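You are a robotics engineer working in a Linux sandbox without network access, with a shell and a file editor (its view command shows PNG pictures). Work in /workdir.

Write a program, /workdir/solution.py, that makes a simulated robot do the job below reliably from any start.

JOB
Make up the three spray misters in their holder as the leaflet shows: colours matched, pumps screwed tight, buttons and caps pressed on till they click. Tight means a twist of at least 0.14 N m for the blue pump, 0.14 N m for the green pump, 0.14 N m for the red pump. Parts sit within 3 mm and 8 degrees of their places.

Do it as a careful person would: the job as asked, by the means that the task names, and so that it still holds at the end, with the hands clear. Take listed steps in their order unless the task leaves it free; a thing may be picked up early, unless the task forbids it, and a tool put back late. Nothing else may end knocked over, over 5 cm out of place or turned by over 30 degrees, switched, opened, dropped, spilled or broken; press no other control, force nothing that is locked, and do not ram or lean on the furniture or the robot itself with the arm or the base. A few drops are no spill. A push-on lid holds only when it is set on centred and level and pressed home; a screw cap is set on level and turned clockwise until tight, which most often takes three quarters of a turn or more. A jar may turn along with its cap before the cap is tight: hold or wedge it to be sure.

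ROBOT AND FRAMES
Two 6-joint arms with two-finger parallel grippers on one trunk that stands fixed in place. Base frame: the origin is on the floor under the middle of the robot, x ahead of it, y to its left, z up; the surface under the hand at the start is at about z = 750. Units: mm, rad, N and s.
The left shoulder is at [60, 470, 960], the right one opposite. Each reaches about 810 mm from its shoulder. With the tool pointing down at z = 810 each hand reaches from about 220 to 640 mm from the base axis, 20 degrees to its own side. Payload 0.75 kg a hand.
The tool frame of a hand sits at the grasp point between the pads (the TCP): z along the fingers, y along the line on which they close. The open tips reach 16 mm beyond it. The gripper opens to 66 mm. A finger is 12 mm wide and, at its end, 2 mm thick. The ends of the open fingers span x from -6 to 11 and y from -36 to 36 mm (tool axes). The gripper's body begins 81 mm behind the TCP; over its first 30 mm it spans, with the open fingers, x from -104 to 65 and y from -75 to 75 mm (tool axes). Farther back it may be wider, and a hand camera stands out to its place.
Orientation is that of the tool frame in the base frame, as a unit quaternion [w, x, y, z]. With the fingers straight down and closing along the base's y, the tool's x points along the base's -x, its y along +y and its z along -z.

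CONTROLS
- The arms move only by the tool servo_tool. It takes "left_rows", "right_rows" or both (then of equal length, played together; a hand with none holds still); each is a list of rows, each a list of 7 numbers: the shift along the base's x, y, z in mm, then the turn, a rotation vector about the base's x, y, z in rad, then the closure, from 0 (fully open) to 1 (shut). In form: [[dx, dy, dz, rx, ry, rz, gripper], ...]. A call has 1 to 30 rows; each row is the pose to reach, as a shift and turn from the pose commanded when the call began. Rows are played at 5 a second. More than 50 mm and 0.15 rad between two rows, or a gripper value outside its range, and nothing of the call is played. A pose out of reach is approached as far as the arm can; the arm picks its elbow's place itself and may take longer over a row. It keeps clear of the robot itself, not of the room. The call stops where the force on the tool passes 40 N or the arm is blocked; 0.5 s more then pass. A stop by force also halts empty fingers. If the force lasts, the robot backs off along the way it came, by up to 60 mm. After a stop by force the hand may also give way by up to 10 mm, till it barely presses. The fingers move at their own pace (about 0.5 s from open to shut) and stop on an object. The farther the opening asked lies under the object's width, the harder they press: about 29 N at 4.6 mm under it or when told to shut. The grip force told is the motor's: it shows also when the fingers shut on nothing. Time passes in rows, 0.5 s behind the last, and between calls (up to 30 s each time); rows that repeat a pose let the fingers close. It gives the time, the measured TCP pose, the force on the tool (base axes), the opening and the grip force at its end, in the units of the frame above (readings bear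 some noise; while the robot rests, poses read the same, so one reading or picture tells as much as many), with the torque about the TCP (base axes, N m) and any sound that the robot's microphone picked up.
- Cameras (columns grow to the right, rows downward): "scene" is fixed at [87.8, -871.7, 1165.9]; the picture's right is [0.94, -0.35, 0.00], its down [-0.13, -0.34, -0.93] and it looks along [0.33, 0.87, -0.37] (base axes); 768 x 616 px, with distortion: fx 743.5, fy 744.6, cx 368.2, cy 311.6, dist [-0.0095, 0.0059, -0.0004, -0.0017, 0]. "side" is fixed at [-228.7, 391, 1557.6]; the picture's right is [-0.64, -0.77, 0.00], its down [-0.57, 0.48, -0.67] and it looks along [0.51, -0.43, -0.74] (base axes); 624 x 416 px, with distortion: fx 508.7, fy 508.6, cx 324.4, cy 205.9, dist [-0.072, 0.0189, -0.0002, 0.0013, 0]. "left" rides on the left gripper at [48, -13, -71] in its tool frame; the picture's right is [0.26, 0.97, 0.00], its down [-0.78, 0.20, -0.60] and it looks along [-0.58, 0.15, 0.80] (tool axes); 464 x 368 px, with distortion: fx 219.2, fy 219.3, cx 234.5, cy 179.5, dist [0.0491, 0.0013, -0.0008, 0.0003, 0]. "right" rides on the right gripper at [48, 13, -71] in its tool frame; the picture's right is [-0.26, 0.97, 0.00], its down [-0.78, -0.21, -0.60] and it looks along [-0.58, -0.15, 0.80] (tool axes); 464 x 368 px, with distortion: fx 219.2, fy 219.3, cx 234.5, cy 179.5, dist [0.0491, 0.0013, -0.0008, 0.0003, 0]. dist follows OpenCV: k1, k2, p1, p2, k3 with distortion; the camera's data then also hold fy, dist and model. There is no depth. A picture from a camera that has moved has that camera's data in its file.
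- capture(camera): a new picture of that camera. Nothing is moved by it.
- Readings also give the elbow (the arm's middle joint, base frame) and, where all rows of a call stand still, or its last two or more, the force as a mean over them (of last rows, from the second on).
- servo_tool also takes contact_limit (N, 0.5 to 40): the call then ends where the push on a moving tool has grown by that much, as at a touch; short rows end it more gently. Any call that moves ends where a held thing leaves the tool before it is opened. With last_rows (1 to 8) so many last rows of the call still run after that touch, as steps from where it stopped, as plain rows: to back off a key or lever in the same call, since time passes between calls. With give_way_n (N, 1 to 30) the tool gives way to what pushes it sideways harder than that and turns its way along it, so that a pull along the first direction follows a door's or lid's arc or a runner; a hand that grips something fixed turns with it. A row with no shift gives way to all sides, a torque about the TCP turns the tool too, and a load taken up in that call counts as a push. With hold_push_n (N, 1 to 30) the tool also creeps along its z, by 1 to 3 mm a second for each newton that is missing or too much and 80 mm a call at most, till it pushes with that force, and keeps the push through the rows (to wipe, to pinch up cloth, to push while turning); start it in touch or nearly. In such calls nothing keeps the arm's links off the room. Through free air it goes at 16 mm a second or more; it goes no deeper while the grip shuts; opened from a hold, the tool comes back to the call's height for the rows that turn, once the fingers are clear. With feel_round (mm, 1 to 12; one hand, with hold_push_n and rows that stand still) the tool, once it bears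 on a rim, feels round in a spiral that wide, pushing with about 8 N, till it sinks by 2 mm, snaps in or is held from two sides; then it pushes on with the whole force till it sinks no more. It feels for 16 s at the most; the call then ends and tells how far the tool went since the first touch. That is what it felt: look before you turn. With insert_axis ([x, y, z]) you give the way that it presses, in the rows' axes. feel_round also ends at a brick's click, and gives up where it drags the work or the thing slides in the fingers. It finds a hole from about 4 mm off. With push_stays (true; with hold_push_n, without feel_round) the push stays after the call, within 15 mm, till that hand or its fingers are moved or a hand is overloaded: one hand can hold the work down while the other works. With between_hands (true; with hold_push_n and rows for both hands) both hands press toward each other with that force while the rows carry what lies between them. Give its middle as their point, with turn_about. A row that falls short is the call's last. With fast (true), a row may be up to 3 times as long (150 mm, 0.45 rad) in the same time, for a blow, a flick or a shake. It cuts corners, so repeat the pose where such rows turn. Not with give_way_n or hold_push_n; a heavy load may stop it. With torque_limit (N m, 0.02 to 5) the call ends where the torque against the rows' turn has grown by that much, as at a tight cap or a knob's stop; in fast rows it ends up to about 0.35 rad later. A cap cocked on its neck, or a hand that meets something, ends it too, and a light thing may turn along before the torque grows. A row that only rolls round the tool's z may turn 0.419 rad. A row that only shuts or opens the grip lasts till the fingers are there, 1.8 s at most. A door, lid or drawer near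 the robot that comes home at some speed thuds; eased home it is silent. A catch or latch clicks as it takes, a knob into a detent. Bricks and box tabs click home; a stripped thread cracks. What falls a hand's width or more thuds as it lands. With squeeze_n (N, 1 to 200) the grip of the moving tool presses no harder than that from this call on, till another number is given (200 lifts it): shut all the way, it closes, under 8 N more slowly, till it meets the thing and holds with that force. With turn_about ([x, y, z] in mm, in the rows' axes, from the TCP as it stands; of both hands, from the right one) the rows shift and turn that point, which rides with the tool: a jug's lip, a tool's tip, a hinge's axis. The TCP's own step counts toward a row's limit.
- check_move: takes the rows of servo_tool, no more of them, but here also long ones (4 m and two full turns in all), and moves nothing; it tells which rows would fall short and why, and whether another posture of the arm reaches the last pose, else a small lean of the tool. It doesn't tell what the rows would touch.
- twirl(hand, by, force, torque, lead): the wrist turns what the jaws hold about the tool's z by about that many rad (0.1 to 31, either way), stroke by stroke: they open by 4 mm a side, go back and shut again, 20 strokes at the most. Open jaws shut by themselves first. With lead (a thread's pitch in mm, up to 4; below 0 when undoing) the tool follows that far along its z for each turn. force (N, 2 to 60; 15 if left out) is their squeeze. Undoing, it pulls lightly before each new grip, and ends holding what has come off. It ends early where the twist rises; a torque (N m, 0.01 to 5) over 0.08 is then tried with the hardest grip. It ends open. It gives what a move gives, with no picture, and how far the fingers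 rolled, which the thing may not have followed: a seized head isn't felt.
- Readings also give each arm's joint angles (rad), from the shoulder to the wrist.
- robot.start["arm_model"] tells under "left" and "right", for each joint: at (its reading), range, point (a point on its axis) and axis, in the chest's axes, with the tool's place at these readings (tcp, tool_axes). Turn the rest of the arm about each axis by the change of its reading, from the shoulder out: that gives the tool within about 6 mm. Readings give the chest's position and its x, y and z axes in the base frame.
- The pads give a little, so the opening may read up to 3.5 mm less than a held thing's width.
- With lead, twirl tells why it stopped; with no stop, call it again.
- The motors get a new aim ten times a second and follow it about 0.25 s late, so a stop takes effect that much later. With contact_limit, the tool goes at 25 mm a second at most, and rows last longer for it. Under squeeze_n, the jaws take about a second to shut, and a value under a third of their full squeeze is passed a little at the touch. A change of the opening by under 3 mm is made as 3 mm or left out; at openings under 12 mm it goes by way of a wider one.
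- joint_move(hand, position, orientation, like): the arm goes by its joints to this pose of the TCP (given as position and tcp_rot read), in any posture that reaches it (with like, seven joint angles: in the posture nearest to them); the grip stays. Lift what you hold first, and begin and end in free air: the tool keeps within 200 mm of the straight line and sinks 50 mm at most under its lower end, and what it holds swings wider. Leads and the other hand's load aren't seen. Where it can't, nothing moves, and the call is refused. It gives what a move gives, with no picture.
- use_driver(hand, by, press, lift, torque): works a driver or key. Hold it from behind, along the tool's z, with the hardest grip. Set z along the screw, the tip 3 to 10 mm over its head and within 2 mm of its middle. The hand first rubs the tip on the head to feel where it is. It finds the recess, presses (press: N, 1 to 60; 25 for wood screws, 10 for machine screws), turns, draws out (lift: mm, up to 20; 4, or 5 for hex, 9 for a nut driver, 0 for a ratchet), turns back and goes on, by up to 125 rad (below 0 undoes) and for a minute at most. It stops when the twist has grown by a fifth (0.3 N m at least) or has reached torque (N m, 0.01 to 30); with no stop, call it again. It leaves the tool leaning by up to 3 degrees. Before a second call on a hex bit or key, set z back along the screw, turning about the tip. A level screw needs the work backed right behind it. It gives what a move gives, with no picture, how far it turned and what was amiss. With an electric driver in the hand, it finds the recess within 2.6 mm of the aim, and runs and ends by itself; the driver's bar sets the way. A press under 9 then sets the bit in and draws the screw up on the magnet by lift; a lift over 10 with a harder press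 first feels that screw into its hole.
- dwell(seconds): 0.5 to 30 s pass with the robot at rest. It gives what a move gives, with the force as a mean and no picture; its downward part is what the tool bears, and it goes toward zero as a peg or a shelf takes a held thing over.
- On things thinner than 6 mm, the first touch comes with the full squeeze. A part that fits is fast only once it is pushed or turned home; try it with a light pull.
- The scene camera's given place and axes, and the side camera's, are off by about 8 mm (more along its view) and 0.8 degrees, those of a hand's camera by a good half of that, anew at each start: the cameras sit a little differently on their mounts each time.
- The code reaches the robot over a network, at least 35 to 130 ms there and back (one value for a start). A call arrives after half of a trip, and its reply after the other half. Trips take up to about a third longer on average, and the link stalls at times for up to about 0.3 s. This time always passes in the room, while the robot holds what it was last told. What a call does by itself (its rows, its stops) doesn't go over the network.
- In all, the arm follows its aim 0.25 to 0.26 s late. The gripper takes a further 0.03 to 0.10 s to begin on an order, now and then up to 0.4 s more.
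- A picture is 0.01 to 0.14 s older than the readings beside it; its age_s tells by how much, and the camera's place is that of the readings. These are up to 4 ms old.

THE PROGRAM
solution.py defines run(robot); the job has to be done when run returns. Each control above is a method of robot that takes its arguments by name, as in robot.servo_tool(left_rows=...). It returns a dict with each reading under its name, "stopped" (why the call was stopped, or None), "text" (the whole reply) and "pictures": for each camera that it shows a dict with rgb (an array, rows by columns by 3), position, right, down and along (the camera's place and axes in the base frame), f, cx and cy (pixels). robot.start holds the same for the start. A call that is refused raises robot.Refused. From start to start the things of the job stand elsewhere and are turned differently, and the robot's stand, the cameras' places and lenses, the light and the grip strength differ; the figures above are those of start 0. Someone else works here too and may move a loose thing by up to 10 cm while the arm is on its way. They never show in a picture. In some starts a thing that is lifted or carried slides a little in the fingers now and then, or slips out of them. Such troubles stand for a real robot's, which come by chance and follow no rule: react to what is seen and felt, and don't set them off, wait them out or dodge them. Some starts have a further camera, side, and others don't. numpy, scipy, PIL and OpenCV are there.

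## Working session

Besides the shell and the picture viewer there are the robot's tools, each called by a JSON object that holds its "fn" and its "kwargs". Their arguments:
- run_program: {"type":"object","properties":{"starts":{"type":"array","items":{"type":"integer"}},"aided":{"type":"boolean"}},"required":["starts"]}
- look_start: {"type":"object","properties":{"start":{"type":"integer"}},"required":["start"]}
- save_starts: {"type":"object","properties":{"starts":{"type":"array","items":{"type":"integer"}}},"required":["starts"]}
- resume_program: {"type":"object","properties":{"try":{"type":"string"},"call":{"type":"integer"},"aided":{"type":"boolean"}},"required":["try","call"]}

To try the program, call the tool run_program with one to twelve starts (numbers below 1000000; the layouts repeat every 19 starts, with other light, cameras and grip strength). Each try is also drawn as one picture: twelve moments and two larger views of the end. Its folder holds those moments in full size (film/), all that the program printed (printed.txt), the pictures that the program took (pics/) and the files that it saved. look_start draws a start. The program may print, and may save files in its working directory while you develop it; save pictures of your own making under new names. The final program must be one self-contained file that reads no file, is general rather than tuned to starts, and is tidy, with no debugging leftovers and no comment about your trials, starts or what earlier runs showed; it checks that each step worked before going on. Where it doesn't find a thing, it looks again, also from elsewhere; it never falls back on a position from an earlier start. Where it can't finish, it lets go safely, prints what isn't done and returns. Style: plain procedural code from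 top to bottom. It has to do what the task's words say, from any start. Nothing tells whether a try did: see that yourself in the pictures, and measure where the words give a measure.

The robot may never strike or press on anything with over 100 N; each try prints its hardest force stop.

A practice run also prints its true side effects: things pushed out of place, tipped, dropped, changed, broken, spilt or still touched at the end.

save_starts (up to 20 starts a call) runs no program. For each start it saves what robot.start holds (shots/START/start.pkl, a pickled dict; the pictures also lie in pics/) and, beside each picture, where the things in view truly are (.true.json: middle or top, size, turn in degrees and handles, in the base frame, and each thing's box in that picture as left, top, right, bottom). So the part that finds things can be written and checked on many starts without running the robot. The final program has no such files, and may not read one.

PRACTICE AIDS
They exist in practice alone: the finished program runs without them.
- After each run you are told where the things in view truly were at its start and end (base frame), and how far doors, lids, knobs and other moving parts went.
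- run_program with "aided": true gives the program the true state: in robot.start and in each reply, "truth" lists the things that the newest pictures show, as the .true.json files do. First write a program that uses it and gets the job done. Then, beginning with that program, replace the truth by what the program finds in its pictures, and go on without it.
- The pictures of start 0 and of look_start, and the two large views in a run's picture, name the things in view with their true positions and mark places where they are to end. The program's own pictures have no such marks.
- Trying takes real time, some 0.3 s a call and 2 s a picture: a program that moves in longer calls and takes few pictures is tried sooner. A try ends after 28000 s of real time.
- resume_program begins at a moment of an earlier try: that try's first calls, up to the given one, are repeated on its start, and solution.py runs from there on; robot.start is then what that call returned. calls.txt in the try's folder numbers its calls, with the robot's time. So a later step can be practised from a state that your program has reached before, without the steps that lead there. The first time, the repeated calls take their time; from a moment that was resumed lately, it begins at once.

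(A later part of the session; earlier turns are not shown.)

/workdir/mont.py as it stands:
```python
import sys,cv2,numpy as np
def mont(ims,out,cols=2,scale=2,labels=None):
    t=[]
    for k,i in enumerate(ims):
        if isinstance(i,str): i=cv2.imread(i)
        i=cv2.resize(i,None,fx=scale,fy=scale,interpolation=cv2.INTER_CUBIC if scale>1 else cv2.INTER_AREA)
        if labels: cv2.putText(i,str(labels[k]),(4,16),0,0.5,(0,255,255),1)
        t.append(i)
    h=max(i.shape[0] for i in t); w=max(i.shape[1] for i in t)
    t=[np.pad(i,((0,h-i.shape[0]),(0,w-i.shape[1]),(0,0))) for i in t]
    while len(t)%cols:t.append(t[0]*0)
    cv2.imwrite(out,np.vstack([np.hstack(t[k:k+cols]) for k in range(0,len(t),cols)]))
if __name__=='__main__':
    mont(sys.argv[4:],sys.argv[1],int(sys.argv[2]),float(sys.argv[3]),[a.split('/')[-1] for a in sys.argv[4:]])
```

```bash
cd /workdir; cat src/g_ops.py
```

```text
# ---------------------------------------------------------------- choosing the hand's poses

GRIP_HEIGHT = dict(bottle=110., ring=8.6, tube=112., pump=10.5, button=12.5, cap=20.)
GRIP_WIDTH = dict(bottle=24., ring=35., tube=23., pump=29.4, button=13.6, cap=23.)
# The height of a part's foot in its bottle's frame, or a bottle's in the holder's.
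SEAT = dict(bottle=12., ring=94., tube=7.5, pump=105.5, button=136., cap=124.5)
# Heights over the seat: where the part begins to go in, down to which it is led, and above which a stop is a miss.
ENTRY = dict(bottle=22., ring=26., tube=113., pump=17., button=7., cap=27.)
REST = dict(bottle=0., ring=1., tube=7.5, pump=4., button=1., cap=1.5)
STUCK = dict(bottle=9., ring=12., tube=24., pump=11., button=4., cap=5.5)
# Where a part is aimed in one try after another: along the camera's way, which pictures tell worst, and across it.
ASIDES = [(0., 0.), (0., 0.), (.9, 0.), (-.9, 0.), (0., .8), (0., -.8), (1.7, 0.), (-1.7, 0.)]
ANY_TURN, HALF_TURNS = np.radians(np.arange(0, 360, 15)), np.array([0, np.pi])


def gripper_points(gap):
    def box(x, y, z):
        return np.mgrid[x[0]:x[1]:complex(0, 2 + abs(x[1] - x[0]) // 12), y[0]:y[1]:complex(0, 2 + abs(y[1] - y[0]) // 12), z:z:1j].reshape(3, -1).T

    points = [box((-24, 24), (-75, 75), -81), box((35, 66), (-32, 32), -72), box((35, 66), (-32, 32), -92),
              box((-104, -50), (-24, 24), -88), box((-28, 28), (-30, 30), -135)]
    for side in -1, 1:
        for k in np.linspace(0, 1, 7):
            points.append(box((-2 - 22 * k, 8 + 16 * k), (side * gap / 2, side * (gap / 2 + 3 + 32 * k)), 16 - 68 * k))
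    return np.vstack(points)


def clearance(world, points, but):
    """How near these points come to the robot's beam or to any known thing but those named."""
    least = min(50., np.maximum(points[:, 0] - BEAM_FRONT, points[:, 2] - BEAM_TOP).min())
    for thing in world.things:
        at = place_of(thing)
        if all(thing is not b for b in but) and root_of(thing).kind != 'hand' and np.linalg.norm(at[:2, 3] - points[0, :2]) < 350:
            p = apply(inv(at), points)
            for size, z0, z1 in solids(thing.kind):
                aside = np.hypot(p[:, 0], p[:, 1]) - size if np.isscalar(size) else (np.abs(p[:, :2]) - size).max(1)
                least = min(least, np.maximum(aside, p[:, 2] - z1).min())
    return least


def swivel_of(hand, T):
    return wrapped(heading(T[:3, 1]) - np.pi / 2 - heading(T[:3, 3] - hand.shoulder))


def usable(world, hand, poses, lift, gap, but, margin=.18):
    """The indices of the poses that the hand reaches, also that far above, without meeting anything; the easiest first."""
    points = gripper_points(gap)
    room = [clearance(world, apply(T, points), but) for T in poses]
    for k in np.argsort([abs(swivel_of(hand, T)) + max(0, 14 - r) / 6 for T, r in zip(poses, room)]):
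        if room[k] > 20 * margin and all(joints_for(hand, raised(poses[k], height), margin) is not None for height in (lift, 0)):
            yield k


def grip_point(thing):
    return apply(place_of(thing), GRIP_HEIGHT[thing.kind] * UP)


def grip_pose(part, azimuth, tilt):
    """A pump is taken on the axis that the wrist rolls about."""
    return hand_pose(grip_point(part), azimuth, tilt) @ pose([2.5 * (part.kind == 'pump'), 0, 0])


def seat_of(world, kind, colour):
    """What a part sits on, and its pose there."""
    if kind == 'bottle':
        return world.holder, pose([POCKET_X[colour], POCKET_Y, SEAT[kind]])
    return world.fitted['bottle', colour], pose(SEAT[kind] * UP)


def seat_place(world, kind, colour):
    parent, local = seat_of(world, kind, colour)
    return place_of(parent) @ local


def stack_on(world, parent):
    return [] if parent is None or parent is world.holder else [parent] + [t for t in world.things if t.parent is parent]


def hover_of(kind):
    return ENTRY[kind] + (14. if kind == 'tube' else 24.)


def lift_of(part):
    return 105. if part.kind == 'tube' else 45.


def turn_at_seat(world, hand, kind, colour, grasp, margin=.18):
    """The turn on its seat with which a part, lying so in the hand, is best put there; None where there is none."""
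    turns = HALF_TURNS if kind == 'bottle' else ANY_TURN
    poses = [seat_place(world, kind, colour) @ pose(R=rot(turn * UP)) @ inv(grasp) for turn in turns]
    but = stack_on(world, seat_of(world, kind, colour)[0])
    return next((turns[k] for k in usable(world, hand, poses, hover_of(kind) - 8, GRIP_WIDTH[kind] + 16, but, margin)), None)


def plan_grip(world, part, colour, tilts):
    """The hand, azimuth and least tilt with which a part can be taken and put on the seat of this colour, or None."""
    for tilt in np.radians(tilts):
        for hand in sorted(world.hands, key=lambda h: np.linalg.norm(grip_point(part) - h.shoulder)):
            reach = max(np.linalg.norm((p - hand.shoulder)[:2]) for p in (grip_point(part), seat_place(world, part.kind, colour)[:3, 3]))
            if reach > 610 + 220 * np.sin(tilt):
                continue
            azimuths = ANY_TURN + heading(grip_point(part) - hand.shoulder)
            poses = [grip_pose(part, azimuth, tilt) for azimuth in azimuths]
            for k in usable(world, hand, poses, lift_of(part), GRIP_WIDTH[part.kind] + 20, [part] + stack_on(world, part.parent)):
                if turn_at_seat(world, hand, part.kind, colour, inv(poses[k]) @ place_of(part)) is not None:
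                    return hand, azimuths[k], tilt
                if part.kind != 'bottle':
                    break
    return None


# ---------------------------------------------------------------- picking and placing

def lower(world, hand, goal, point, until=0., looks=(), watch=(), longest=6., push=8.):
    """Steps down till this point of the hand is that high over its place in the pose goal(), looking at the given heights.

    It ends early at a click or where something bears the hand up with that push, and gives the height reached.
    The watched things have to stay in their places.
    """
    def height():
        return (apply(place_of(hand), point) - apply(goal(), point))[2]

    looks, behind, clicks = list(looks), 0., world.clicks
    for count in range(60):
        if looks and height() < looks[0]:
            looks = [mark for mark in looks if mark < height() - 1]
            look(world, hand)
            if gone(watch):
                raise Setback('it has been moved')
        here, left = place_of(hand), height() - until
        if left < .6 or world.clicks > clicks:
            break
        drop, turn = min(left, np.clip(.3 * left, 1.8, longest)), between(here, goal())[3:]
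        turn = turn * (left > 10 and count % 2 and np.linalg.norm(turn) > .013)
        miss = apply(goal(), point) - apply(here, point)
        step(world, hand, miss, -drop, turn, here[:3, :3] @ point)
        went = left + until - height()
        behind = max(0, behind + .85 * drop - max(went, 0))
        trace(world, hand, miss, drop, went, behind)
        if went > .7 * drop:
            hand.rub = (hand.rub + hand.force[2]) / 2
        if behind > 12 + push or hand.force[2] > push + max(0, hand.rub - 3) and went < .5 * drop:
            break
    return height()


def lift(world, hand, height):
    """Goes straight up, in steps that keep the held part on its line. It ends early at a click."""
    start, point, clicks = place_of(hand), (hand.held.T[:3, 3] + PAD) / 2, world.clicks
    move(world, hand, raised(start, 4), 3.)
    for count in range(30):
        here = place_of(hand)
        miss, turn = apply(raised(start, height), point) - apply(here, point), between(here, start)[3:]
        if miss[2] < 3 or world.clicks > clicks:
            break
        step(world, hand, miss, min(miss[2], 5 + 3 * count, 14), turn * (count % 2 and np.linalg.norm(turn) > .013), here[:3, :3] @ point)


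def take_in_hand(world, hand, part):
    """The closed fingers have centred the part and lined it up; the rest of its pose in the hand is as last seen."""
    part.home = part.parent, part.T
    T = inv(place_of(hand)) @ place_of(part)
    axis, grip = T[:3, 2], apply(T, GRIP_HEIGHT[part.kind] * UP)
    R = rot(np.cross(axis, unit(axis * [1, 0, 1]))) @ T[:3, :3]
    reset(world, part, pose(grip * [1, 0, 1] - R[:, 2] * GRIP_HEIGHT[part.kind], R), [1., .5, .8, .01, .02, .05], hand)
    hand.held, part.hits, part.misses = part, 0, 0


def pick(world, hand, part, azimuth, tilt):
    def goal():
        return grip_pose(part, azimuth, tilt)

    if part.parent is None:
        loosen(world, part, SLID_ON_TOP * [1, 1, 0, 0, 0, .5])
    part.hits, world.hint = 0, place_of(part)[:3, 3]
    view_from(world, hand, raised(goal(), 45))
    if not seen(part):
        move(world, hand, raised(goal(), 30))
        look(world, hand)
    if not part.hits:
        lose_track(world, part, 'it is not where it was')
    hand.closure = max(0., 1 - (GRIP_WIDTH[part.kind] + 20) / OPEN)
    if lower(world, hand, goal, PAD, looks=[26, 6], watch=[part], longest=8.) > 4:
        raise Setback('something is in the way of the hand')
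    # Fingers that meet a light part at full pace can shoot it away, so they first shut gently.
    for squeeze in 7., 9. if part.kind == 'tube' else 200.:
        set_fingers(world, hand, 0, squeeze)
    D('gap', hand.gap)
    if abs(hand.gap - GRIP_WIDTH[part.kind] + 1.5) > 4.5:
        set_fingers(world, hand, GRIP_WIDTH[part.kind] + 20)
        lose_track(world, part, 'the fingers have missed it')
    guided = part.kind == 'tube' or part.parent is not None
    take_in_hand(world, hand, part)
    if guided:
        lift(world, hand, lift_of(part))
    else:
        look(world, hand)
        move(world, hand, raised(place_of(hand), 25), 8.)
    look(world, hand)


def let_go(world, hand, parent, T, spread):
    part, hand.held = hand.held, None
    reset(world, part, T, spread, parent)
    set_fingers(world, hand, GRIP_WIDTH[part.kind] + 16)
    move(world, hand, raised(place_of(hand), 35), 12.)
    look(world, hand)


def put(world, hand, colour):
    """Leads the held part onto the seat of this colour, presses it home if it is a button or a cap, and lets go.

    Where that fails the part goes back, to be gripped anew.
    """
    part, kind = hand.held, hand.held.kind
    parent, local = seat_of(world, kind, colour)
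    turn = next((t for margin in (.15, .06) if (t := turn_at_seat(world, hand, kind, colour, part.T, margin)) is not None), None)
    if turn is None:
        put_back(world, hand)
        raise Setback('its seat is out of reach with this grip')
    local = local @ pose(R=rot(turn * UP))

    def goal():
        T = place_of(parent) @ local @ inv(part.T)
        return nudged(T, np.r_[aside @ [np.cross(T[:3, 1], UP), T[:3, 1]] * [1, 1, 0], 0, 0, 0])

    def miss():
        return np.hypot(*(goal() @ part.T - place_of(part))[:2, 3])

    aside, entry, clicks, snaps = np.zeros(2), ENTRY[kind], world.clicks, kind in ('button', 'cap')
    if parent is not world.holder:
        loosen(world, parent, [.3, .3, 0, .003, .003, .01])
    view = view_from(world, hand, raised(goal(), hover_of(kind)))
    stand = [world.holder] + stack_on(world, parent)
    if not any(map(seen, stand)) and any(thing.support is not None for thing in stand):
        find_holder(world, view)
        raise Setback('the holder has been moved')
    for aside in np.array(ASIDES):
        if part.misses > 2 or joints_for(hand, raised(goal(), entry), 0.) is None:
            break
        height = lower(world, hand, goal, part.T[:3, 3], entry + 1, [entry + 14, entry + 5], stand)
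        if height < entry + 3 and miss() < (6 if kind == 'tube' else 3):
            D('GATE', nm(part), round(height, 1), gate(world, hand, goal, parent))
            height = lower(world, hand, goal, part.T[:3, 3], REST[kind], [entry + 2] + [14.] * (kind == 'cap'), longest=8. if kind == 'tube' else 3.)
        D('LOWERED', nm(part), round(height, 1), hand.force, aside, round(hand.rub, 1), round(miss(), 1))
        if snaps and height < STUCK[kind] and miss() < 3 and world.clicks == clicks:
            height = lower(world, hand, goal, part.T[:3, 3], -8., longest=2., push=26.)
            D('PRESSED', round(height, 1), hand.force)
        if world.clicks == clicks if snaps else height > STUCK[kind]:
            ease(world, hand)
            if world.clicks == clicks:
                lift(world, hand, entry + 15 - height)
            if world.clicks == clicks or not snaps:
                loosen(world, part, SLID_IN_HAND / 4)
                loosen(world, parent, SLID_ON_TOP / 2)
                look(world, hand)
                continue
            lower(world, hand, goal, part.T[:3, 3], 0.)
        part.clicked = snaps
        ease(world, hand)
        let_go(world, hand, parent, raised(local, 5. * (kind == 'pump')), [.5, .5, 2.5, .02, .02, .03])
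        return
    put_back(world, hand)
    raise Setback('it does not go onto its seat')


def ease(world, hand):
    """Takes the push off, so that the hand does not plunge when it opens."""
    for _ in range(8):
        if hand.force[2] > 5:
            step(world, hand, np.zeros(3), min(hand.force[2] / 2.5, 6), np.zeros(3), PAD)


def put_back(world, hand):
    part = hand.held
    parent, T = part.home

    def goal():
        return place_of(parent) @ T @ inv(part.T)

    view_from(world, hand, raised(goal(), lift_of(part)))
    lower(world, hand, goal, part.T[:3, 3], .5)
    let_go(world, hand, parent, T, [2., 2., 1., .01, .01, .05])


# ---------------------------------------------------------------- screwing

STROKE, THREAD_PITCH = 3.8, 3.
# The twist that is aimed at and the least that counts, both with room for the wrist's friction over the 0.14 N m asked for.
TWIST, LEAST_TWIST = .25, .21


def twist_of(world, hand):
    return world.reply[hand.name + '_ft_torque'][2]


def roll(world, hand, angle, rests=0, **options):
    """Rolls the tool clockwise about its own axis, following the thread down."""
    turns = np.linspace(0, angle, int(angle / .1) + 2)[1:]
    poses = [hand.sent @ pose([0, 0, turn * THREAD_PITCH / (2 * np.pi)], rot(turn * UP)) for turn in turns]
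    send(world, hand, poses + poses[-1:] * rests, **options)


def stroke(world, hand):
    """Turns what the fingers hold by a stroke or till it resists. Gives the twist that it has then borne twice at rest."""
    lead = between(chain(hand, hand.q)[0], hand.sent)
    try:
        for _ in range(3):
            if twist_of(world, hand) < .15:
                roll(world, hand, STROKE / 3, torque_limit=.18)
        if twist_of(world, hand) < .15:
            return 0.
    except Setback as stop:
        if 'torque' not in str(stop):
            raise
        send(world, hand, [nudged(hand.sent, lead * [1, 1, 1, 1, 1, 0])] * 3)
    twists = [0., 0.]
    while len(twists) < 14 and sorted(twists)[-2] < TWIST:
        roll(world, hand, .035, 2)
        twists.append(twist_of(world, hand))
    D('TWISTS', np.array(twists[2:]) * 100)
    return sorted(twists)[-2]


def screw_tight(world, pump):
    """Turns the pump, centred anew for each stroke, till it is down on its seat and bears the twist."""
    def effort(hand):
        return max(np.linalg.norm((grip_point(pump) - hand.shoulder)[:2]), 500 + 10 * hand.parked)

    def goal():
        return grip_pose(pump, heading(grip_point(pump) - hand.shoulder) + STROKE / 2, 0.)

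    for hand in sorted(world.hands, key=effort):
        if joints_for(hand, raised(goal(), 10.)) is not None:
            break
    else:
        raise Setback('no hand reaches it upright')
    stand, borne = [world.holder] + stack_on(world, pump.parent), 0.
    for _ in range(9):
        view = view_from(world, hand, raised(goal(), 26))
        D('SCREW', hand.name, borne, pump.support, pump.T[:3, 3], true_of('pump', grip_point(pump)), holder_place(world) * [1, 1, 57.3])
        if gone(stand):
            find_holder(world, view)
            raise Setback('the holder has been moved')
        if borne >= LEAST_TWIST and seen(pump) and pump.T[2, 3] < SEAT['pump'] + 2:
            return
        hand.closure = 1 - 46 / OPEN
        if lower(world, hand, goal, PAD, looks=[16, 6], watch=stand) > 4:
            raise Setback('something is in the way of the hand')
        set_fingers(world, hand, 0)
        borne = stroke(world, hand) if abs(hand.gap - GRIP_WIDTH['pump']) < 4.5 else 0.
        set_fingers(world, hand, 46)
        loosen(world, pump, [0, 0, 1.5, 0, 0, 0])
    raise Setback('it does not get tight')
```

```bash
cd /workdir; cat src/h_holder.py src/i_job.py
```

```text
# ---------------------------------------------------------------- sliding the holder

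# A place of the holder is its x, y and turn. The search for a way keeps one place in each cell of a grid round the present one.
PLACE_STEP, PLACE_SPAN = np.array([10., 10., .1]), np.array([24, 18, 16])
# How far from its middle the table's friction acts on the holder, and how thick the shut fingers are.
FRICTION_ARM, FINGERS = 110., 8.
# The wrist of a pushing hand stays bent by this much.
LEAST_WRIST = .28
# How a pushing hand may lean: its tilt, and the turn of that tilt from the way into the holder.
PUSHING_LEANS = np.radians([(8, 0), (14, 0), (20, 0), (26, 0), (18, 45), (18, -45), (26, 60), (26, -60)])


def holder_place(world):
    T = place_of(world.holder)
    return np.array([*T[:2, 3], heading(T[:3, 0])])


def shift_of(place):
    return pose([*place[:2], 0], rot(place[2] * UP))


def size_of(shift):
    return np.linalg.norm([*shift[:2], FRICTION_ARM * wrapped(shift[2])])


def free_table(world):
    """How far each point of the grid is from anything that lies on the table, and between which x the table is free.

    The robot's beam throws a shadow on the table's front, and the leaflet stands behind the holder's first place.
    """
    shades = np.sort(np.nan_to_num(world.shades, nan=-1.), 0)
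    count, x = (shades >= 0).sum(0), GRID[..., 0]
    shade = np.take_along_axis(shades, (len(shades) - 1 - count // 3)[None], 0)[0]
    beside = (np.abs(apply(inv(shift_of(world.home)), GRID)[..., :2]) - np.divide(HOLDER_SIZE[:2], 2)).max(-1)
    edge = min(np.percentile(x[(cv2.blur(shade, (3, 1))[:, 40:-40] > 128).argmax(0), 0], 30), x[beside < 0].min() + 10)
    back = x[beside < 12].max()
    free = (shade > 128) | (beside < 10) | (beside < 18) & (count < 3) | (x < max(edge + 10, BEAM_FRONT + 60))
    free = (cv2.morphologyEx(free.astype(np.uint8), cv2.MORPH_CLOSE, np.ones((5, 5), np.uint8)) > 0) & (x > BEAM_FRONT + 5) & (x < back)
    outside, inside = (5 * cv2.distanceTransform(cells.astype(np.uint8), cv2.DIST_L2, 5) for cells in (free, ~free))
    return outside - inside, edge, back


def spread_out(places, points):
    """Points of the holder's frame on the table, for each of many places."""
    c, s = np.cos(places[:, 2:]), np.sin(places[:, 2:])
    return np.stack([places[:, :1] + c * points[:, 0] - s * points[:, 1], places[:, 1:2] + s * points[:, 0] + c * points[:, 1]], -1)


def gaps_at(room, points):
    return map_coordinates(room, np.moveaxis(points - GRID[0, 0, :2], -1, 0) / 5, order=1, mode='nearest')


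def pockets_at(places):
    return spread_out(places, np.array([(x, POCKET_Y) for x in POCKET_X.values()]))


def off_home(world, places):
    """How far each place is from where the holder stood, and how much it is turned."""
    off = places - world.home
    return np.hypot(off[..., 0], off[..., 1]), np.abs(wrapped(off[..., 2]))


def cost_for_work(world, places):
    """How awkward the work and the way back are with the holder at each place. Past the most that a hand reaches it may fail."""
    spans = {hand.name: np.linalg.norm(pockets_at(places) - hand.shoulder[:2], axis=-1) for hand in world.hands}
    bottler, topper = (spans[nearest_hand(world, world.trays[kind]).name] for kind in ('bottle', 'pump'))
    limits = [(np.minimum(*spans.values()).max(1), 535, 560, 2.5), (topper.max(1), 580, 645, 1.), (bottler.min(1), 590, 640, 1.5)]
    shift, turn = off_home(world, places)
    cost = 2 * np.maximum(BEAM_FRONT + 120 - places[:, 0], 0) + .4 * np.maximum(shift - 30, 0) + 120 * np.maximum(turn - .3, 0)
    return cost + sum(weight * np.maximum(span - easy, 0) + np.clip(15 * (span - most + 8), 0, 200) for span, easy, most, weight in limits)


def cost_off_home(world, places):
    shift, turn = off_home(world, places)
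    return 2 * np.maximum(shift - 20, 0) + 2 * FRICTION_ARM * np.maximum(turn - .17, 0)


def nudges(start, touch, way, **more):
    """A short and a long move of the fingers in the holder's frame, with the holder's places halfway and after."""
    places = [np.zeros(3)]
    for _ in range(10):
        lever = rot(places[-1][2] * UP) @ touch
        turn = np.cross(lever, way) / (FRICTION_ARM ** 2 + lever @ lever)
        places.append(places[-1] + 5 * (way - np.cross(turn, lever) + turn))
    for count in 4, 10:
        yield Record(ends=np.array([start, touch + 5 * count * way]), passes=np.array([places[count // 2], places[count]]), **more)


def pulls(world):
    """The ways to pull the holder by an empty pocket."""
    filled = [t.T[0, 3] for t in known(world, 'bottle') if t.parent is world.holder]
    for x in POCKET_X.values():
        for angle in ANY_TURN if all(abs(x - other) > 30 for other in filled) else []:
            way, start = rot(angle * UP)[:, 0], np.array([x, POCKET_Y, 0])
            touch = start + way * ((np.divide(POCKET_SIZE, 2) - FINGERS) / np.maximum(np.abs(way[:2]), 1e-6)).min()
            yield from nudges(start, touch, way, plan=plan_pull, wrist=np.zeros(3), spans=(0, 700), least_x=0)


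def pushes():
    """The ways to push the holder by a side."""
    for angle in ANY_TURN[::6]:
        inward, along = rot(angle * UP)[:, :2].T
        depth, width = np.abs([inward, along]) @ HOLDER_SIZE / 2
        for offset in (-140, -100, -50, 0, 50, 100, 140) if width > depth else (-32, 0, 32):
            touch = offset * along - (depth + FINGERS) * inward
            for slant in -.4, 0., .4:
                yield from nudges(touch - 10 * inward, touch, rot(slant * UP) @ inward, plan=plan_push, wrist=-65 * inward, spans=(235, 565), least_x=240)


def plan_pull(world, option):
    """A hand that can make this pull, and its two poses; or None."""
    points = apply(place_of(world.holder), option.ends + (HOLDER_SIZE[2] - 9) * UP)
    hand = nearest_hand(world, points.mean(0))
    for tilt in np.radians([0, 10, 20, 30]):
        for swivel in 0., .5, -.5, 1., -1.:
            poses = [hand_pose(point, heading(points[0] - hand.shoulder) + swivel, tilt) for point in points]
            if len(list(usable(world, hand, poses, 50., 0., [world.holder], .3))) == 2:
                return hand, poses
    return None


def plan_push(world, option):
    """A hand that can make this push, and its two poses, leaning and turned so that they keep best clear of the misters; or None."""
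    holder, outline, ways = place_of(world.holder), gripper_points(0.), []
    points = apply(holder, option.ends + (HOLDER_SIZE[2] - 9) * UP)
    undone = holder @ inv(shift_of(option.passes[1])) @ inv(holder)
    for tilt, swivel in PUSHING_LEANS:
        for roll in ANY_TURN:
            poses = [hand_pose(point, heading(holder[:3, :3] @ -option.wrist) + swivel, tilt) @ pose(PAD, rot(roll * UP)) @ pose(-PAD) for point in points]
            ways.append((min(clearance(world, apply(T, outline), [world.holder]) for T in (pose([-8, 0, -8]) @ poses[0], undone @ poses[1])), poses))
    load = [t for t in world.things if root_of(t) is world.holder]
    for room, poses in sorted(ways, key=lambda way: -way[0]):
        for hand in sorted(world.hands, key=lambda hand: np.linalg.norm(points[0] - hand.shoulder)) if room > 10 else []:
            if len(list(usable(world, hand, poses, 170., 0., load, .3))) == 2 and min(joints_for(hand, T)[4] for T in poses) > LEAST_WRIST:
                D('ROOM', round(room))
                return hand, poses
    return None


def risk_map(world, places, room, edge):
    """How near the holder comes at each place to what lies on the table, and to the table's edge."""
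    rim = np.vstack(rectangle(np.zeros(3), HOLDER_SIZE[:2], 1, GREY, 12.))[:, :2]
    near = [(np.maximum(15 - gaps_at(room, spread_out(some, rim)), 0) ** 2).sum(1) / 100 for some in np.array_split(places, 60)]
    return (np.concatenate(near) + np.maximum(edge + 40 - places[:, 0], 0) / 3).reshape(2 * PLACE_SPAN + 1)


def effort_of(world, option, places, room, back):
    """What it takes to make a move from each place; no end of effort where the hand has no room or no reach."""
    fingers, wrists = spread_out(places, option.ends), spread_out(places, option.ends + option.wrist)
    spans = np.array([np.linalg.norm(wrists - hand.shoulder[:2], axis=-1) for hand in world.hands])
    span = np.where(spans.min(2) < option.spans[0], np.inf, spans.max(2)).min(0)
    blocked = (span > option.spans[1]) | ((gaps_at(room, fingers) < 3) | (fingers[..., 0] < option.least_x) | (wrists[..., 0] > back - 30)).any(1)
    return np.where(blocked, np.inf, 5 + .03 * np.linalg.norm(option.ends[1] - option.ends[0]) + .1 * np.maximum(span - 590, 0))


def plan_moves(world, options, cost):
    """The first moves of the ways to a better place that keep clear of what lies on the table, the best first, with their gains."""
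    def risk_at(spots):
        return map_coordinates(risks, ((spots - corner) / PLACE_STEP).T, order=1, cval=1e3)

    def staying(spots):
        return cost(world, spots) + 3 * np.maximum(edge + 45 - pockets_at(spots)[..., 0].min(1), 0)

    corner, (room, edge, back) = holder_place(world) - PLACE_SPAN * PLACE_STEP, free_table(world)
    places = corner + np.indices(2 * PLACE_SPAN + 1).reshape(3, -1).T * PLACE_STEP
    risks, fresh = risk_map(world, places, room, edge), np.array([len(places) // 2])
    efforts, firsts, totals = np.full(len(places), np.inf), np.full(len(places), -1), np.full(len(options), np.inf)
    efforts[fresh], present = 0., staying(places[fresh])[0]
    while len(fresh):
        before, starts, first = efforts.copy(), places[fresh], firsts[fresh]
        allowed = risk_at(starts) + 4
        for number, option in enumerate(options):
            halfway, after = np.dstack([spread_out(starts, option.passes), starts[:, 2:] + option.passes[:, 2]]).swapaxes(0, 1)
            passed = np.array([risk_at(halfway), risk_at(after)])
            effort = before[fresh] + effort_of(world, option, starts, room, back) + 2 * passed.sum(0)
            cells = np.ravel_multi_index(np.round((after - corner) / PLACE_STEP).astype(int).T, risks.shape, mode='clip')
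            better = (passed.max(0) < allowed) & (effort < efforts[cells] - 1)
            cells = cells[better]
            efforts[cells], places[cells], firsts[cells] = effort[better], after[better], np.where(first < 0, number, first)[better]
        fresh = np.flatnonzero(efforts < before)
        np.minimum.at(totals, firsts[fresh], efforts[fresh] + staying(places[fresh]) + 3 * np.minimum(risk_at(places[fresh]), 30))
        fresh = fresh[efforts[fresh] < min(present, totals.min() + 15)]
    return [(present - totals[number], options[number]) for number in np.argsort(totals)]


def slide(world, hand, poses, passed):
    """Sets the shut fingers to the holder, draws them along and looks where it has got to."""
    holder = world.holder
    poses = inv(place_of(holder)) @ poses

    def goal():
        return place_of(holder) @ poses[0]

    view = view_from(world, hand, raised(goal(), 70))
    if not seen(holder):
        return find_holder(world, view)
    hand.closure = 1.
    if lower(world, hand, goal, PAD, looks=[35], watch=[holder], longest=12.) > 5:
        raise Setback('something is in the way of the hand')
    D('HOOKED', holder_place(world) * [1, 1, 57.3], 'by', passed * [1, 1, 57.3], true_of('holder', np.zeros(3)))
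    A, B = place_of(holder) @ poses
    haul(world, hand, A, B)
    reset(world, holder, holder.T @ shift_of(passed), [8., 8., 0, 0, 0, .08], None)
    move(world, hand, nudged(place_of(hand), -6 * unit(between(A, B))), 6.)
    move(world, hand, raised(place_of(hand), 35), 12.)
    view = view_from(world, *next(search_poses(world, [holder.T[:3, 3]])))
    spot_holder(world, view)
    find_holder(world, view)
    D('HOLDER', holder_place(world) * [1, 1, 57.3], holder.support, true_of('holder', np.zeros(3)))


def shift_holder(world, options, cost, least_gain):
    """Slides the holder till no better place is worth the while. A move that leaves it standing is not tried again."""
    for count in range(16):
        ranked = [option for gain, option in plan_moves(world, options, cost) if gain > (8 if count else least_gain)]
        option, plan = next(((option, plan) for option in ranked[:24] if (plan := option.plan(world, option))), (None, None))
        if plan is None:
            break
        before = holder_place(world)
        D('DRAG', plan[0].name, option.ends[:, :2].ravel(), [o is option for o in ranked].index(True), cost(world, before[None]))
        slide(world, *plan, option.passes[1])
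        if size_of(holder_place(world) - before) < size_of(option.passes[1]) / 4:
            options = [other for other in options if np.linalg.norm(other.ends[1] - option.ends[1]) > 35]
    world.settled = holder_place(world)


def fetch_holder(world):
    """Draws the holder to where the hands work well, if it stands awkwardly."""
    shift_holder(world, list(pulls(world)), cost_for_work, 30)


def return_holder(world):
    """Pushes a holder that was drawn away back to where it stood."""
    shift_holder(world, list(pushes()), cost_off_home, 22)
    shift, turn = off_home(world, holder_place(world))
    if shift > 45 or turn > np.radians(27):
        print('Not done: the holder is not back where it stood.')
# ---------------------------------------------------------------- the job

STEPS = ('bottle', 'ring', 'tube', 'pump', 'button', 'cap')


def off_seat(world, part, colour):
    """How far a part lies to the side of this seat and above it."""
    shift = apply(inv(seat_place(world, part.kind, colour)), place_of(part)[:3, 3])
    return np.hypot(*shift[:2]), shift[2]


def carry(world, part, colour, tilts):
    plan = plan_grip(world, part, colour, tilts)
    if plan is not None:
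        D('plan', nm(part), colour, plan[0].name, np.degrees(plan[1:]))
        pick(world, plan[0], part, *plan[1:])
        put(world, plan[0], colour)
    return plan is not None


def bring(world, part, colour):
    """Takes a part to its seat. A far seat is reached by way of a free nearer one, from which the other hand takes over."""
    if carry(world, part, colour, (0, 8, 16)):
        return
    if part.kind in ('bottle', 'ring') and part.parent is None:
        for other in COLOURS:
            if other != colour and (part.kind, other) not in world.fitted and carry(world, part, other, (0, 8, 16)):
                break
    if not carry(world, part, colour, (0, 8, 16, 22, 28, 34, 40)):
        raise Setback('it is out of reach')


def check_seated(world, part, colour):
    """Looks at a part till it has been seen on its seat."""
    poses = search_poses(world, [grip_point(part)])
    for _ in range(3):
        if not seen(part):
            view_from(world, *next(poses))
    if not seen(part):
        lose_track(world, part, 'it is not to be seen on its seat')
    aside, above = off_seat(world, part, colour)
    D('SEATED', nm(part), round(aside, 1), round(above, 1), true_of(part.kind, place_of(part)[:3, 3]))
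    if not is_seated(world, part, colour):
        raise Setback('it sits askew')


def is_seated(world, part, colour):
    aside, above = off_seat(world, part, colour)
    return aside < 3 and above < (8. if part.kind == 'pump' else 4.) and (part.clicked or part.kind not in ('button', 'cap'))


def look_on_seats(world, kind, colour):
    """A part that was lost over a free seat may have dropped onto it."""
    for other in COLOURS:
        parent, local = seat_of(world, kind, other)
        spot = seat_place(world, kind, other)[:3, 3]
        if (kind, other) not in world.fitted and np.linalg.norm((spot - world.hint)[:2]) < 30:
            view = view_from(world, *next(search_poses(world, [spot])))
            for height in 0., 5., ENTRY[kind] if kind != 'tube' else 16.:
                part = new_thing(world, kind, colour if kind in COLOURED else None, raised(local, height), [.7, .7, 2.5, .03, .03, .03], parent)
                observe(world, view, part)
                if seen(part):
                    return
                forget(world, part)


def fit(world, kind, colour):
    hand = next((hand for hand in world.hands if hand.held is not None), None)
    if hand is not None:
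        part = hand.held
        put(world, hand, colour)
    else:
        if world.hint is not None:
            look_on_seats(world, kind, colour)
        if size_of(holder_place(world) - world.settled) > 15:
            fetch_holder(world)
        done = [id(t) for t in world.fitted.values()]
        begun = [t for t in known(world, kind, colour if kind in COLOURED else None) if t.parent is not None and id(t) not in done]
        part = begun[0] if begun else loose_part(world, kind, colour)
        if not is_seated(world, part, colour):
            bring(world, part, colour)
    check_seated(world, part, colour)
    if kind == 'pump':
        screw_tight(world, part)
    parent, local = seat_of(world, kind, colour)
    if kind == 'bottle':
        stand_upright(world, part, SEAT[kind])
    else:
        reset(world, part, local, [.3, .3, .5, .005, .005, 0], parent)
    world.fitted[kind, colour], world.hint, part.fast = part, None, kind in ('pump', 'button', 'cap')


def check_misters(world):
    """Looks over the finished misters; a bottle or cap that is not seen on its seat no longer counts as fitted."""
    for part in world.things:
        part.support = None
    for colour in COLOURS:
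        for kind in 'bottle', 'cap':
            part = world.fitted.pop((kind, colour))
            check_seated(world, part, colour)
            world.fitted[kind, colour] = part


def back_off(world):
    for hand in world.hands:
        if not hand.parked:
            if hand.held is None:
                set_fingers(world, hand, min(OPEN, hand.gap + 12))
            move(world, hand, raised(place_of(hand), max(0, min(50, 1000 - place_of(hand)[2, 3]))), 10.)


def persist(world, name, action, *arguments):
    """Tries a step till it works, backing off after each setback."""
    for world.attempt in range(7):
        try:
            if world.attempt:
                back_off(world)
            return action(world, *arguments)
        except (Setback, world.robot.Refused) as setback:
            print(f'{name}: {setback}')
            D('SETBACK', name, setback)
    raise Setback(f'gave up at the {name}')


def take_stock(world):
    left, right = world.hands
    survey(world, right, 'pump', ['tube', 'button', 'cap'])
    survey(world, left, 'ring', ['bottle'])
    if not known(world, 'holder'):
        raise Setback('the holder is not to be seen')
    add_rack(world)
    world.holder = known(world, 'holder')[0]
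    world.home = holder_place(world)


def new_world(robot):
    world = Record(robot=robot, reply=robot.start, cov=np.zeros((0, 0)), things=[], spare=[], shades=[], trays={}, fitted={},
                   home=None, holder=None, hint=None, clicks=0, attempt=0, chance=np.random.default_rng(0))
    world.hands = [new_hand(world, name) for name in ('left', 'right')]
    return world


def work(world):
    if world.holder is None:
        persist(world, 'survey', take_stock)
        checkpoint(world, 'survey')
    persist(world, 'holder', fetch_holder)
    for kind in STEPS:
        source = nearest_hand(world, world.trays[kind])
        for colour in sorted(COLOURS, key=lambda c: -np.linalg.norm(seat_place(world, 'bottle', c)[:3, 3] - source.shoulder)):
            if (kind, colour) not in world.fitted:
                checkpoint(world, f'{kind}{colour}')
                persist(world, f'{COLOURS[colour]} {kind}', fit, kind, colour)
    checkpoint(world, 'return')
    try:
        persist(world, 'holder', return_holder)
    finally:
        check_misters(world)


def run(robot):
    world = new_world(robot)
    try:
        work(world)
    except Setback as setback:
        print(setback)
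    for hand in world.hands:
        try:
            if hand.held is not None:
                put_back(world, hand)
            hand.closure = 0.
            park(world, hand)
        except (Setback, robot.Refused) as setback:
            print(f'{hand.name} hand: {setback}')
    missing = [f'{COLOURS[colour]} {kind}' for kind in STEPS for colour in COLOURS if (kind, colour) not in world.fitted]
    print('Not done: ' + ', '.join(missing) if missing else 'The three misters are made up.')
```

```bash
cd /workdir; ls runs/038_start108; cat dev/common.py; grep -n "ck_cap0\|checkpoint" runs/038_start108/log.txt | tail -8
```

```text
calls.txt
ck_bottle0.pkl
ck_bottle1.pkl
ck_bottle2.pkl
ck_button0.pkl
ck_button1.pkl
ck_button2.pkl
ck_cap0.pkl
ck_cap1.pkl
ck_cap2.pkl
ck_pump0.pkl
ck_pump1.pkl
ck_pump2.pkl
ck_ring0.pkl
ck_ring1.pkl
ck_ring2.pkl
ck_survey.pkl
ck_tube0.pkl
ck_tube1.pkl
ck_tube2.pkl
film
film.png
log.txt
moves.pkl
pics
printed.txt
replies.pkl
solution.py
survey_left.pkl
survey_right.pkl
# ---- dev harness
import pickle, sys, time, os, traceback
np.set_printoptions(precision=1, suppress=True, linewidth=220)
DEV = Record(cap=2900, at=-9, bias=None, n=0, pics=0, log=None, truth=None, draw=False, steps=False, drag=False, tcp=None, tcp0=None, replies=[])
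def D(*a):
    print(f'[{DEV.n}]', *a, file=DEV.log, flush=True)
class Proxy:
    def __init__(s, r): s.r = r; s.start = r.start; s.Refused = r.Refused
    def __getattr__(s, k):
        def f(**kw):
            DEV.n += 1
            if DEV.n > DEV.cap: raise RuntimeError('too many calls')
            o = getattr(s.r, k)(**kw)
            DEV.replies.append((DEV.n, k, {a: b for a, b in o.items() if a != 'pictures'}))
            if o.get('stopped'): D('STOPPED', k, o['stopped'], '|', ' '.join(l for l in o['text'].split('\n') if ': [' not in l and 'finger_gap' not in l and 'gripper_force' not in l))
            elif 'reach' in o['text'] or 'short' in o['text']: D('TEXT', k, extra(o))
            elif 'sound' in o['text'] or 'heard' in o['text']: D('SOUND', [l for l in o['text'].split('\n') if 'sound' in l or 'heard' in l])
            if k == 'capture' and 'truth' in o:
                new = o['truth']['things'] if isinstance(o['truth'], dict) else o['truth']
                tcp = [np.array(o[h + '_position']) for h in ('left', 'right') if h + '_position' in o] or DEV.tcp
                for a, b in zip(DEV.truth or [], new):
                    A, B = np.array(a['centre']), np.array(b['centre'])
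                    free = min(np.linalg.norm(B - p) for p in tcp) > 75 or min(np.linalg.norm(A - p) for p in DEV.tcp0) > 75
                    if a['name'] == b['name'] and (np.linalg.norm(A - B) > 12 and free and not DEV.drag or abs(a['tilt'] - b['tilt']) > 12): D('TRUTH', a['name'], A, a['tilt'], '->', B, b['tilt'])
                DEV.truth, DEV.tcp0 = new, tcp
            if 'left_position' in o: DEV.tcp = [np.array(o[h + '_position']) for h in ('left', 'right')]
            return o
        return f
def nm(t): return t.kind[:3] + ('' if t.colour is None else 'RGB'[t.colour])
_look = look
def look(world, hand):
    v = _look(world, hand)
    near = sorted(world.things, key=lambda t: np.linalg.norm(grip_point(t) - place_of(hand)[:3, 3]) if t.kind in DRUMS else 90)
    D('look', hand.name[0], place_of(hand)[:3, 3], ' '.join(f'{nm(t)}:{t.support:.2f}' for t in near[:7] if t.support is not None),
      '' if hand.held is None else f'gap {hand.gap} held p={apply(hand.held.T, GRIP_HEIGHT[hand.held.kind] * UP)} ax={np.degrees(hand.held.T[:2, 2])}')
    if hand.held is not None and hand.held.kind != 'bottle' and DEV.truth:
        part = hand.held; T = place_of(hand); ax = np.array([np.cross(T[:3, 1], UP), T[:3, 1], UP]); P = place_of(part)
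        bs = [t for t in known(world, 'bottle') if np.linalg.norm(place_of(t)[:2, 3] - P[:2, 3]) < 15]
        a, b = true_of(part.kind, P[:3, 3]), true_of('bottle', P[:3, 3])
        if bs and a and b and np.linalg.norm(np.array(a[0][:2]) - b[0][:2]) < 20:
            mid = dict(ring=4.6, tube=57.5, pump=18.5, button=7.4, cap=14.8)[part.kind]
            DEV.bias, DEV.at = ax @ (apply(P, mid * UP) - apply(place_of(bs[0]), 60 * UP) - np.array(a[0]) + b[0]), DEV.n
            D('   bias', nm(part), DEV.bias, a[2], b[2])
    if DEV.draw: cv2.imwrite(f'o{DEV.n:04d}.jpg', overlay(world, v), [1, 80])
    return v
def checkpoint(world, name):
    r = world.robot; world.robot = None
    pickle.dump((world, DEV.n), open(f'ck_{name}.pkl', 'wb')); world.robot = r
    D('CHECKPOINT', name)
def restore(robot, path):
    world, DEV.n = pickle.load(open(path, 'rb')); world.robot = Proxy(robot)
    if hasattr(world, 'first_place'): world.home = world.first_place
    elif not hasattr(world, 'home'): world.home = None
    if world.home is None: world.home = world.first_place = holder_place(pickle.load(open(os.path.dirname(path) + '/ck_survey.pkl', 'rb'))[0])
    for t in world.things:
        if not hasattr(t, 'fast'): t.fast = t.kind in ('pump', 'button', 'cap') and any(t is f for f in world.fitted.values())
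    for h in world.hands:
        if not hasattr(h, 'span'): h.span, h.rub, h.range[2, 0] = 602.7, 0., .4
    return world
def fresh(robot): return _new_world(Proxy(robot))
def true_of(kind, near):
    c = [t for t in DEV.truth or [] if t['name'].endswith(kind)]
    if not c: return None
    t = min(c, key=lambda t: np.linalg.norm(np.array(t['centre'][:2]) - near[:2]))
    return t['centre'], t['yaw'], t['tilt'], t['foot_top_z']
_run = run; _new_world = new_world
def run(robot):
    global new_world
    DEV.log = open('log.txt', 'w'); t = time.time()
    new_world = lambda r: restore(robot, RESUME) if RESUME else _new_world(Proxy(robot))
    try: (main if 'main' in globals() else _run)(robot)
    except Exception: D(traceback.format_exc()); print(traceback.format_exc()[-600:])
    pickle.dump(DEV.replies, open('replies.pkl', 'wb')); pickle.dump(DEV.moves, open('moves.pkl', 'wb'))
    print('calls', DEV.n, 'real', round(time.time() - t))
RESUME = None
def overlay(w,v,s=2,things=None):
    im=cv2.resize((255*(v.rgb[:,:,::-1]/255)**.7).astype('uint8'),None,fx=s,fy=s,interpolation=cv2.INTER_CUBIC)
    for c in cv2.findContours((v.blind>0).astype('uint8'),cv2.RETR_LIST,cv2.CHAIN_APPROX_SIMPLE)[0]: cv2.polylines(im,[c*s],True,(200,100,0),1)
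    for t in things or w.things:
        if t.kind=='rack':continue
        T=place_of(t);E,sh=visible_edges(w,v,t.kind,t.colour,T,t)
        if len(E)==0:continue
        u,n,g=in_picture(v.hand.lens,inv(camera_of(v.hand))@T,E);off,cl=find_edges(v.image,u,n,E[:,9],2)
        for a,o,ww in zip(u,off,cl): cv2.circle(im,tuple(np.round((a+.5)*s-.5).astype(int).tolist()),1,(0,255,255) if ww>.25 and abs(o)<.9 else (255,0,255),-1)
        if t.support is not None: cv2.putText(im,f'{t.support:.2f}',tuple((u.max(0)*s).astype(int).tolist()),0,.4,(0,255,0),1)
    return im
def trace(world, hand, miss, drop, went, behind):
    out = unit((place_of(hand)[:3, 3] - hand.shoulder) * [1, 1, 0])
    D('   step', np.array([miss @ out, miss @ np.cross(UP, out), miss[2]]), f'drop {drop:.1f} went {went:.1f} behind {behind:.1f} F', hand.force)
def gate(world, hand, goal, parent):
    part = hand.held; T = place_of(hand); ax = np.array([np.cross(T[:3, 1], UP), T[:3, 1], UP])
    miss = ax @ (apply(goal(), part.T[:3, 3]) - place_of(part)[:3, 3])
    a, b = true_of(part.kind, place_of(part)[:3, 3]), true_of('bottle', place_of(parent)[:3, 3])
    if a is None or b is None or parent.kind != 'bottle' or np.linalg.norm(np.array(a[0][:2]) - b[0][:2]) > 20 or DEV.at < DEV.n - 6: return f'miss {miss}'
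    return f'miss {miss} bias {DEV.bias}'
def extra(o): return ' '.join(l for l in o['text'].split('\n') if ': [' not in l and 'finger_gap' not in l and 'gripper_force' not in l)
_fit_mount = fit_mount; _survey = survey
_take = take_picture
def survey(world, hand, *kinds):
    global take_picture
    rec = []
    def take_picture(w, h):
        v = _take(w, h); rec.append(({k: x for k, x in w.reply.items()}, v.rgb)); return v
    try: _survey(world, hand, *kinds)
    finally: take_picture = _take
    pickle.dump((world.robot.start, rec), open(f'survey_{hand.name}.pkl', 'wb'))
    D('FOUND', ' '.join(f'{nm(t)}{place_of(t)[:2, 3].round().astype(int).tolist()}{t.hits}/{t.misses}'.replace(' ', '') for t in world.things))

_drag = slide
def slide(*a):
    DEV.drag = True
    try: return _drag(*a)
    finally: DEV.drag = False
_send = send
DEV.moves = []
def send(world, hand, poses, **options):
    q0 = hand.q.copy(); c0 = hand.q + lag_of(hand)
    try: return _send(world, hand, poses, **options)
    finally:
        DEV.moves.append((DEV.n, hand.name, sys._getframe(1).f_code.co_name, len(poses), q0, c0, hand.q.copy(), hand.q + lag_of(hand), hand.force.copy(), hand.sag.copy(), hand.held and hand.held.kind))
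        if len(DEV.moves) % 50 == 0: pickle.dump(DEV.moves, open('moves.pkl', 'wb'))
```

```bash
cd /workdir; cat dev/pics.py; cat dev/ed.py; cat strip.py; cat build.sh
```

```text
import sys,glob,cv2,numpy as np
sys.path.insert(0,'/workdir')
from mont import mont
d='runs/'+sys.argv[1]; caps=[int(l.split()[0]) for l in open(d+'/calls.txt') if 'capture' in l]
files=sorted(f for f in glob.glob(d+'/pics/*.png') if not f.split('/')[-1].startswith('000'))
files.sort(key=lambda f:int(f.split('/')[-1].split('_')[0]))
assert len(files)==len(caps),(len(files),len(caps))
x0,y0,x1,y1,s,cols=map(float,sys.argv[2].split(','))
ims=[]
for n in sys.argv[3:]:
    im=cv2.imread(files[caps.index(int(n))])[int(y0):int(y1),int(x0):int(x1)]
    ims.append((255*(im/255)**.8).astype('uint8'))
mont(ims,'v/m.png',int(cols),s,sys.argv[3:])
def sub(f,a,b,c=1):
    f='/workdir/'+f; s=open(f).read(); assert a in s,(f,a); open(f,'w').write(s.replace(a,b,c))
def block(f,a,b,new):
    f='/workdir/'+f; s=open(f).read(); i=s.index(a); j=s.index(b,i+1) if b else len(s); open(f,'w').write(s[:i]+new+s[j:])
"""Joins src/ into the final solution.py without the development calls."""
import glob, re, ast, sys
text = ''.join(open(f).read() for f in sorted(glob.glob('/workdir/src/[a-z]_*.py')))
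text = re.sub(r'^ +(D|trace|checkpoint)\(.*\n', '', text, flags=re.M)
for old, new in [("""    if world.holder is None:
        persist(world, 'survey', take_stock)
""", """    persist(world, 'survey', take_stock)
"""), ("""            if (kind, colour) not in world.fitted:
                persist(world, f'{COLOURS[colour]} {kind}', fit, kind, colour)
""", """            persist(world, f'{COLOURS[colour]} {kind}', fit, kind, colour)
""")]:
    assert text.count(old) == 1, old
    text = text.replace(old, new)
text = text.rstrip() + '\n'
ast.parse(text)
assert not re.search(r'\b(D|trace|gate|checkpoint|nm|true_of|extra|open)\(', text)
open(sys.argv[1] if len(sys.argv) > 1 else '/workdir/solution.py', 'w').write(text)
#!/bin/bash
# usage: build.sh [dev-main]
cd /workdir
if [ -z "$1" ]; then cat src/[a-z]_*.py > solution.py; else cat src/[a-z]_*.py dev/common.py dev/$1.py > solution.py; fi
python -c "import ast;ast.parse(open('/workdir/solution.py').read())"
```

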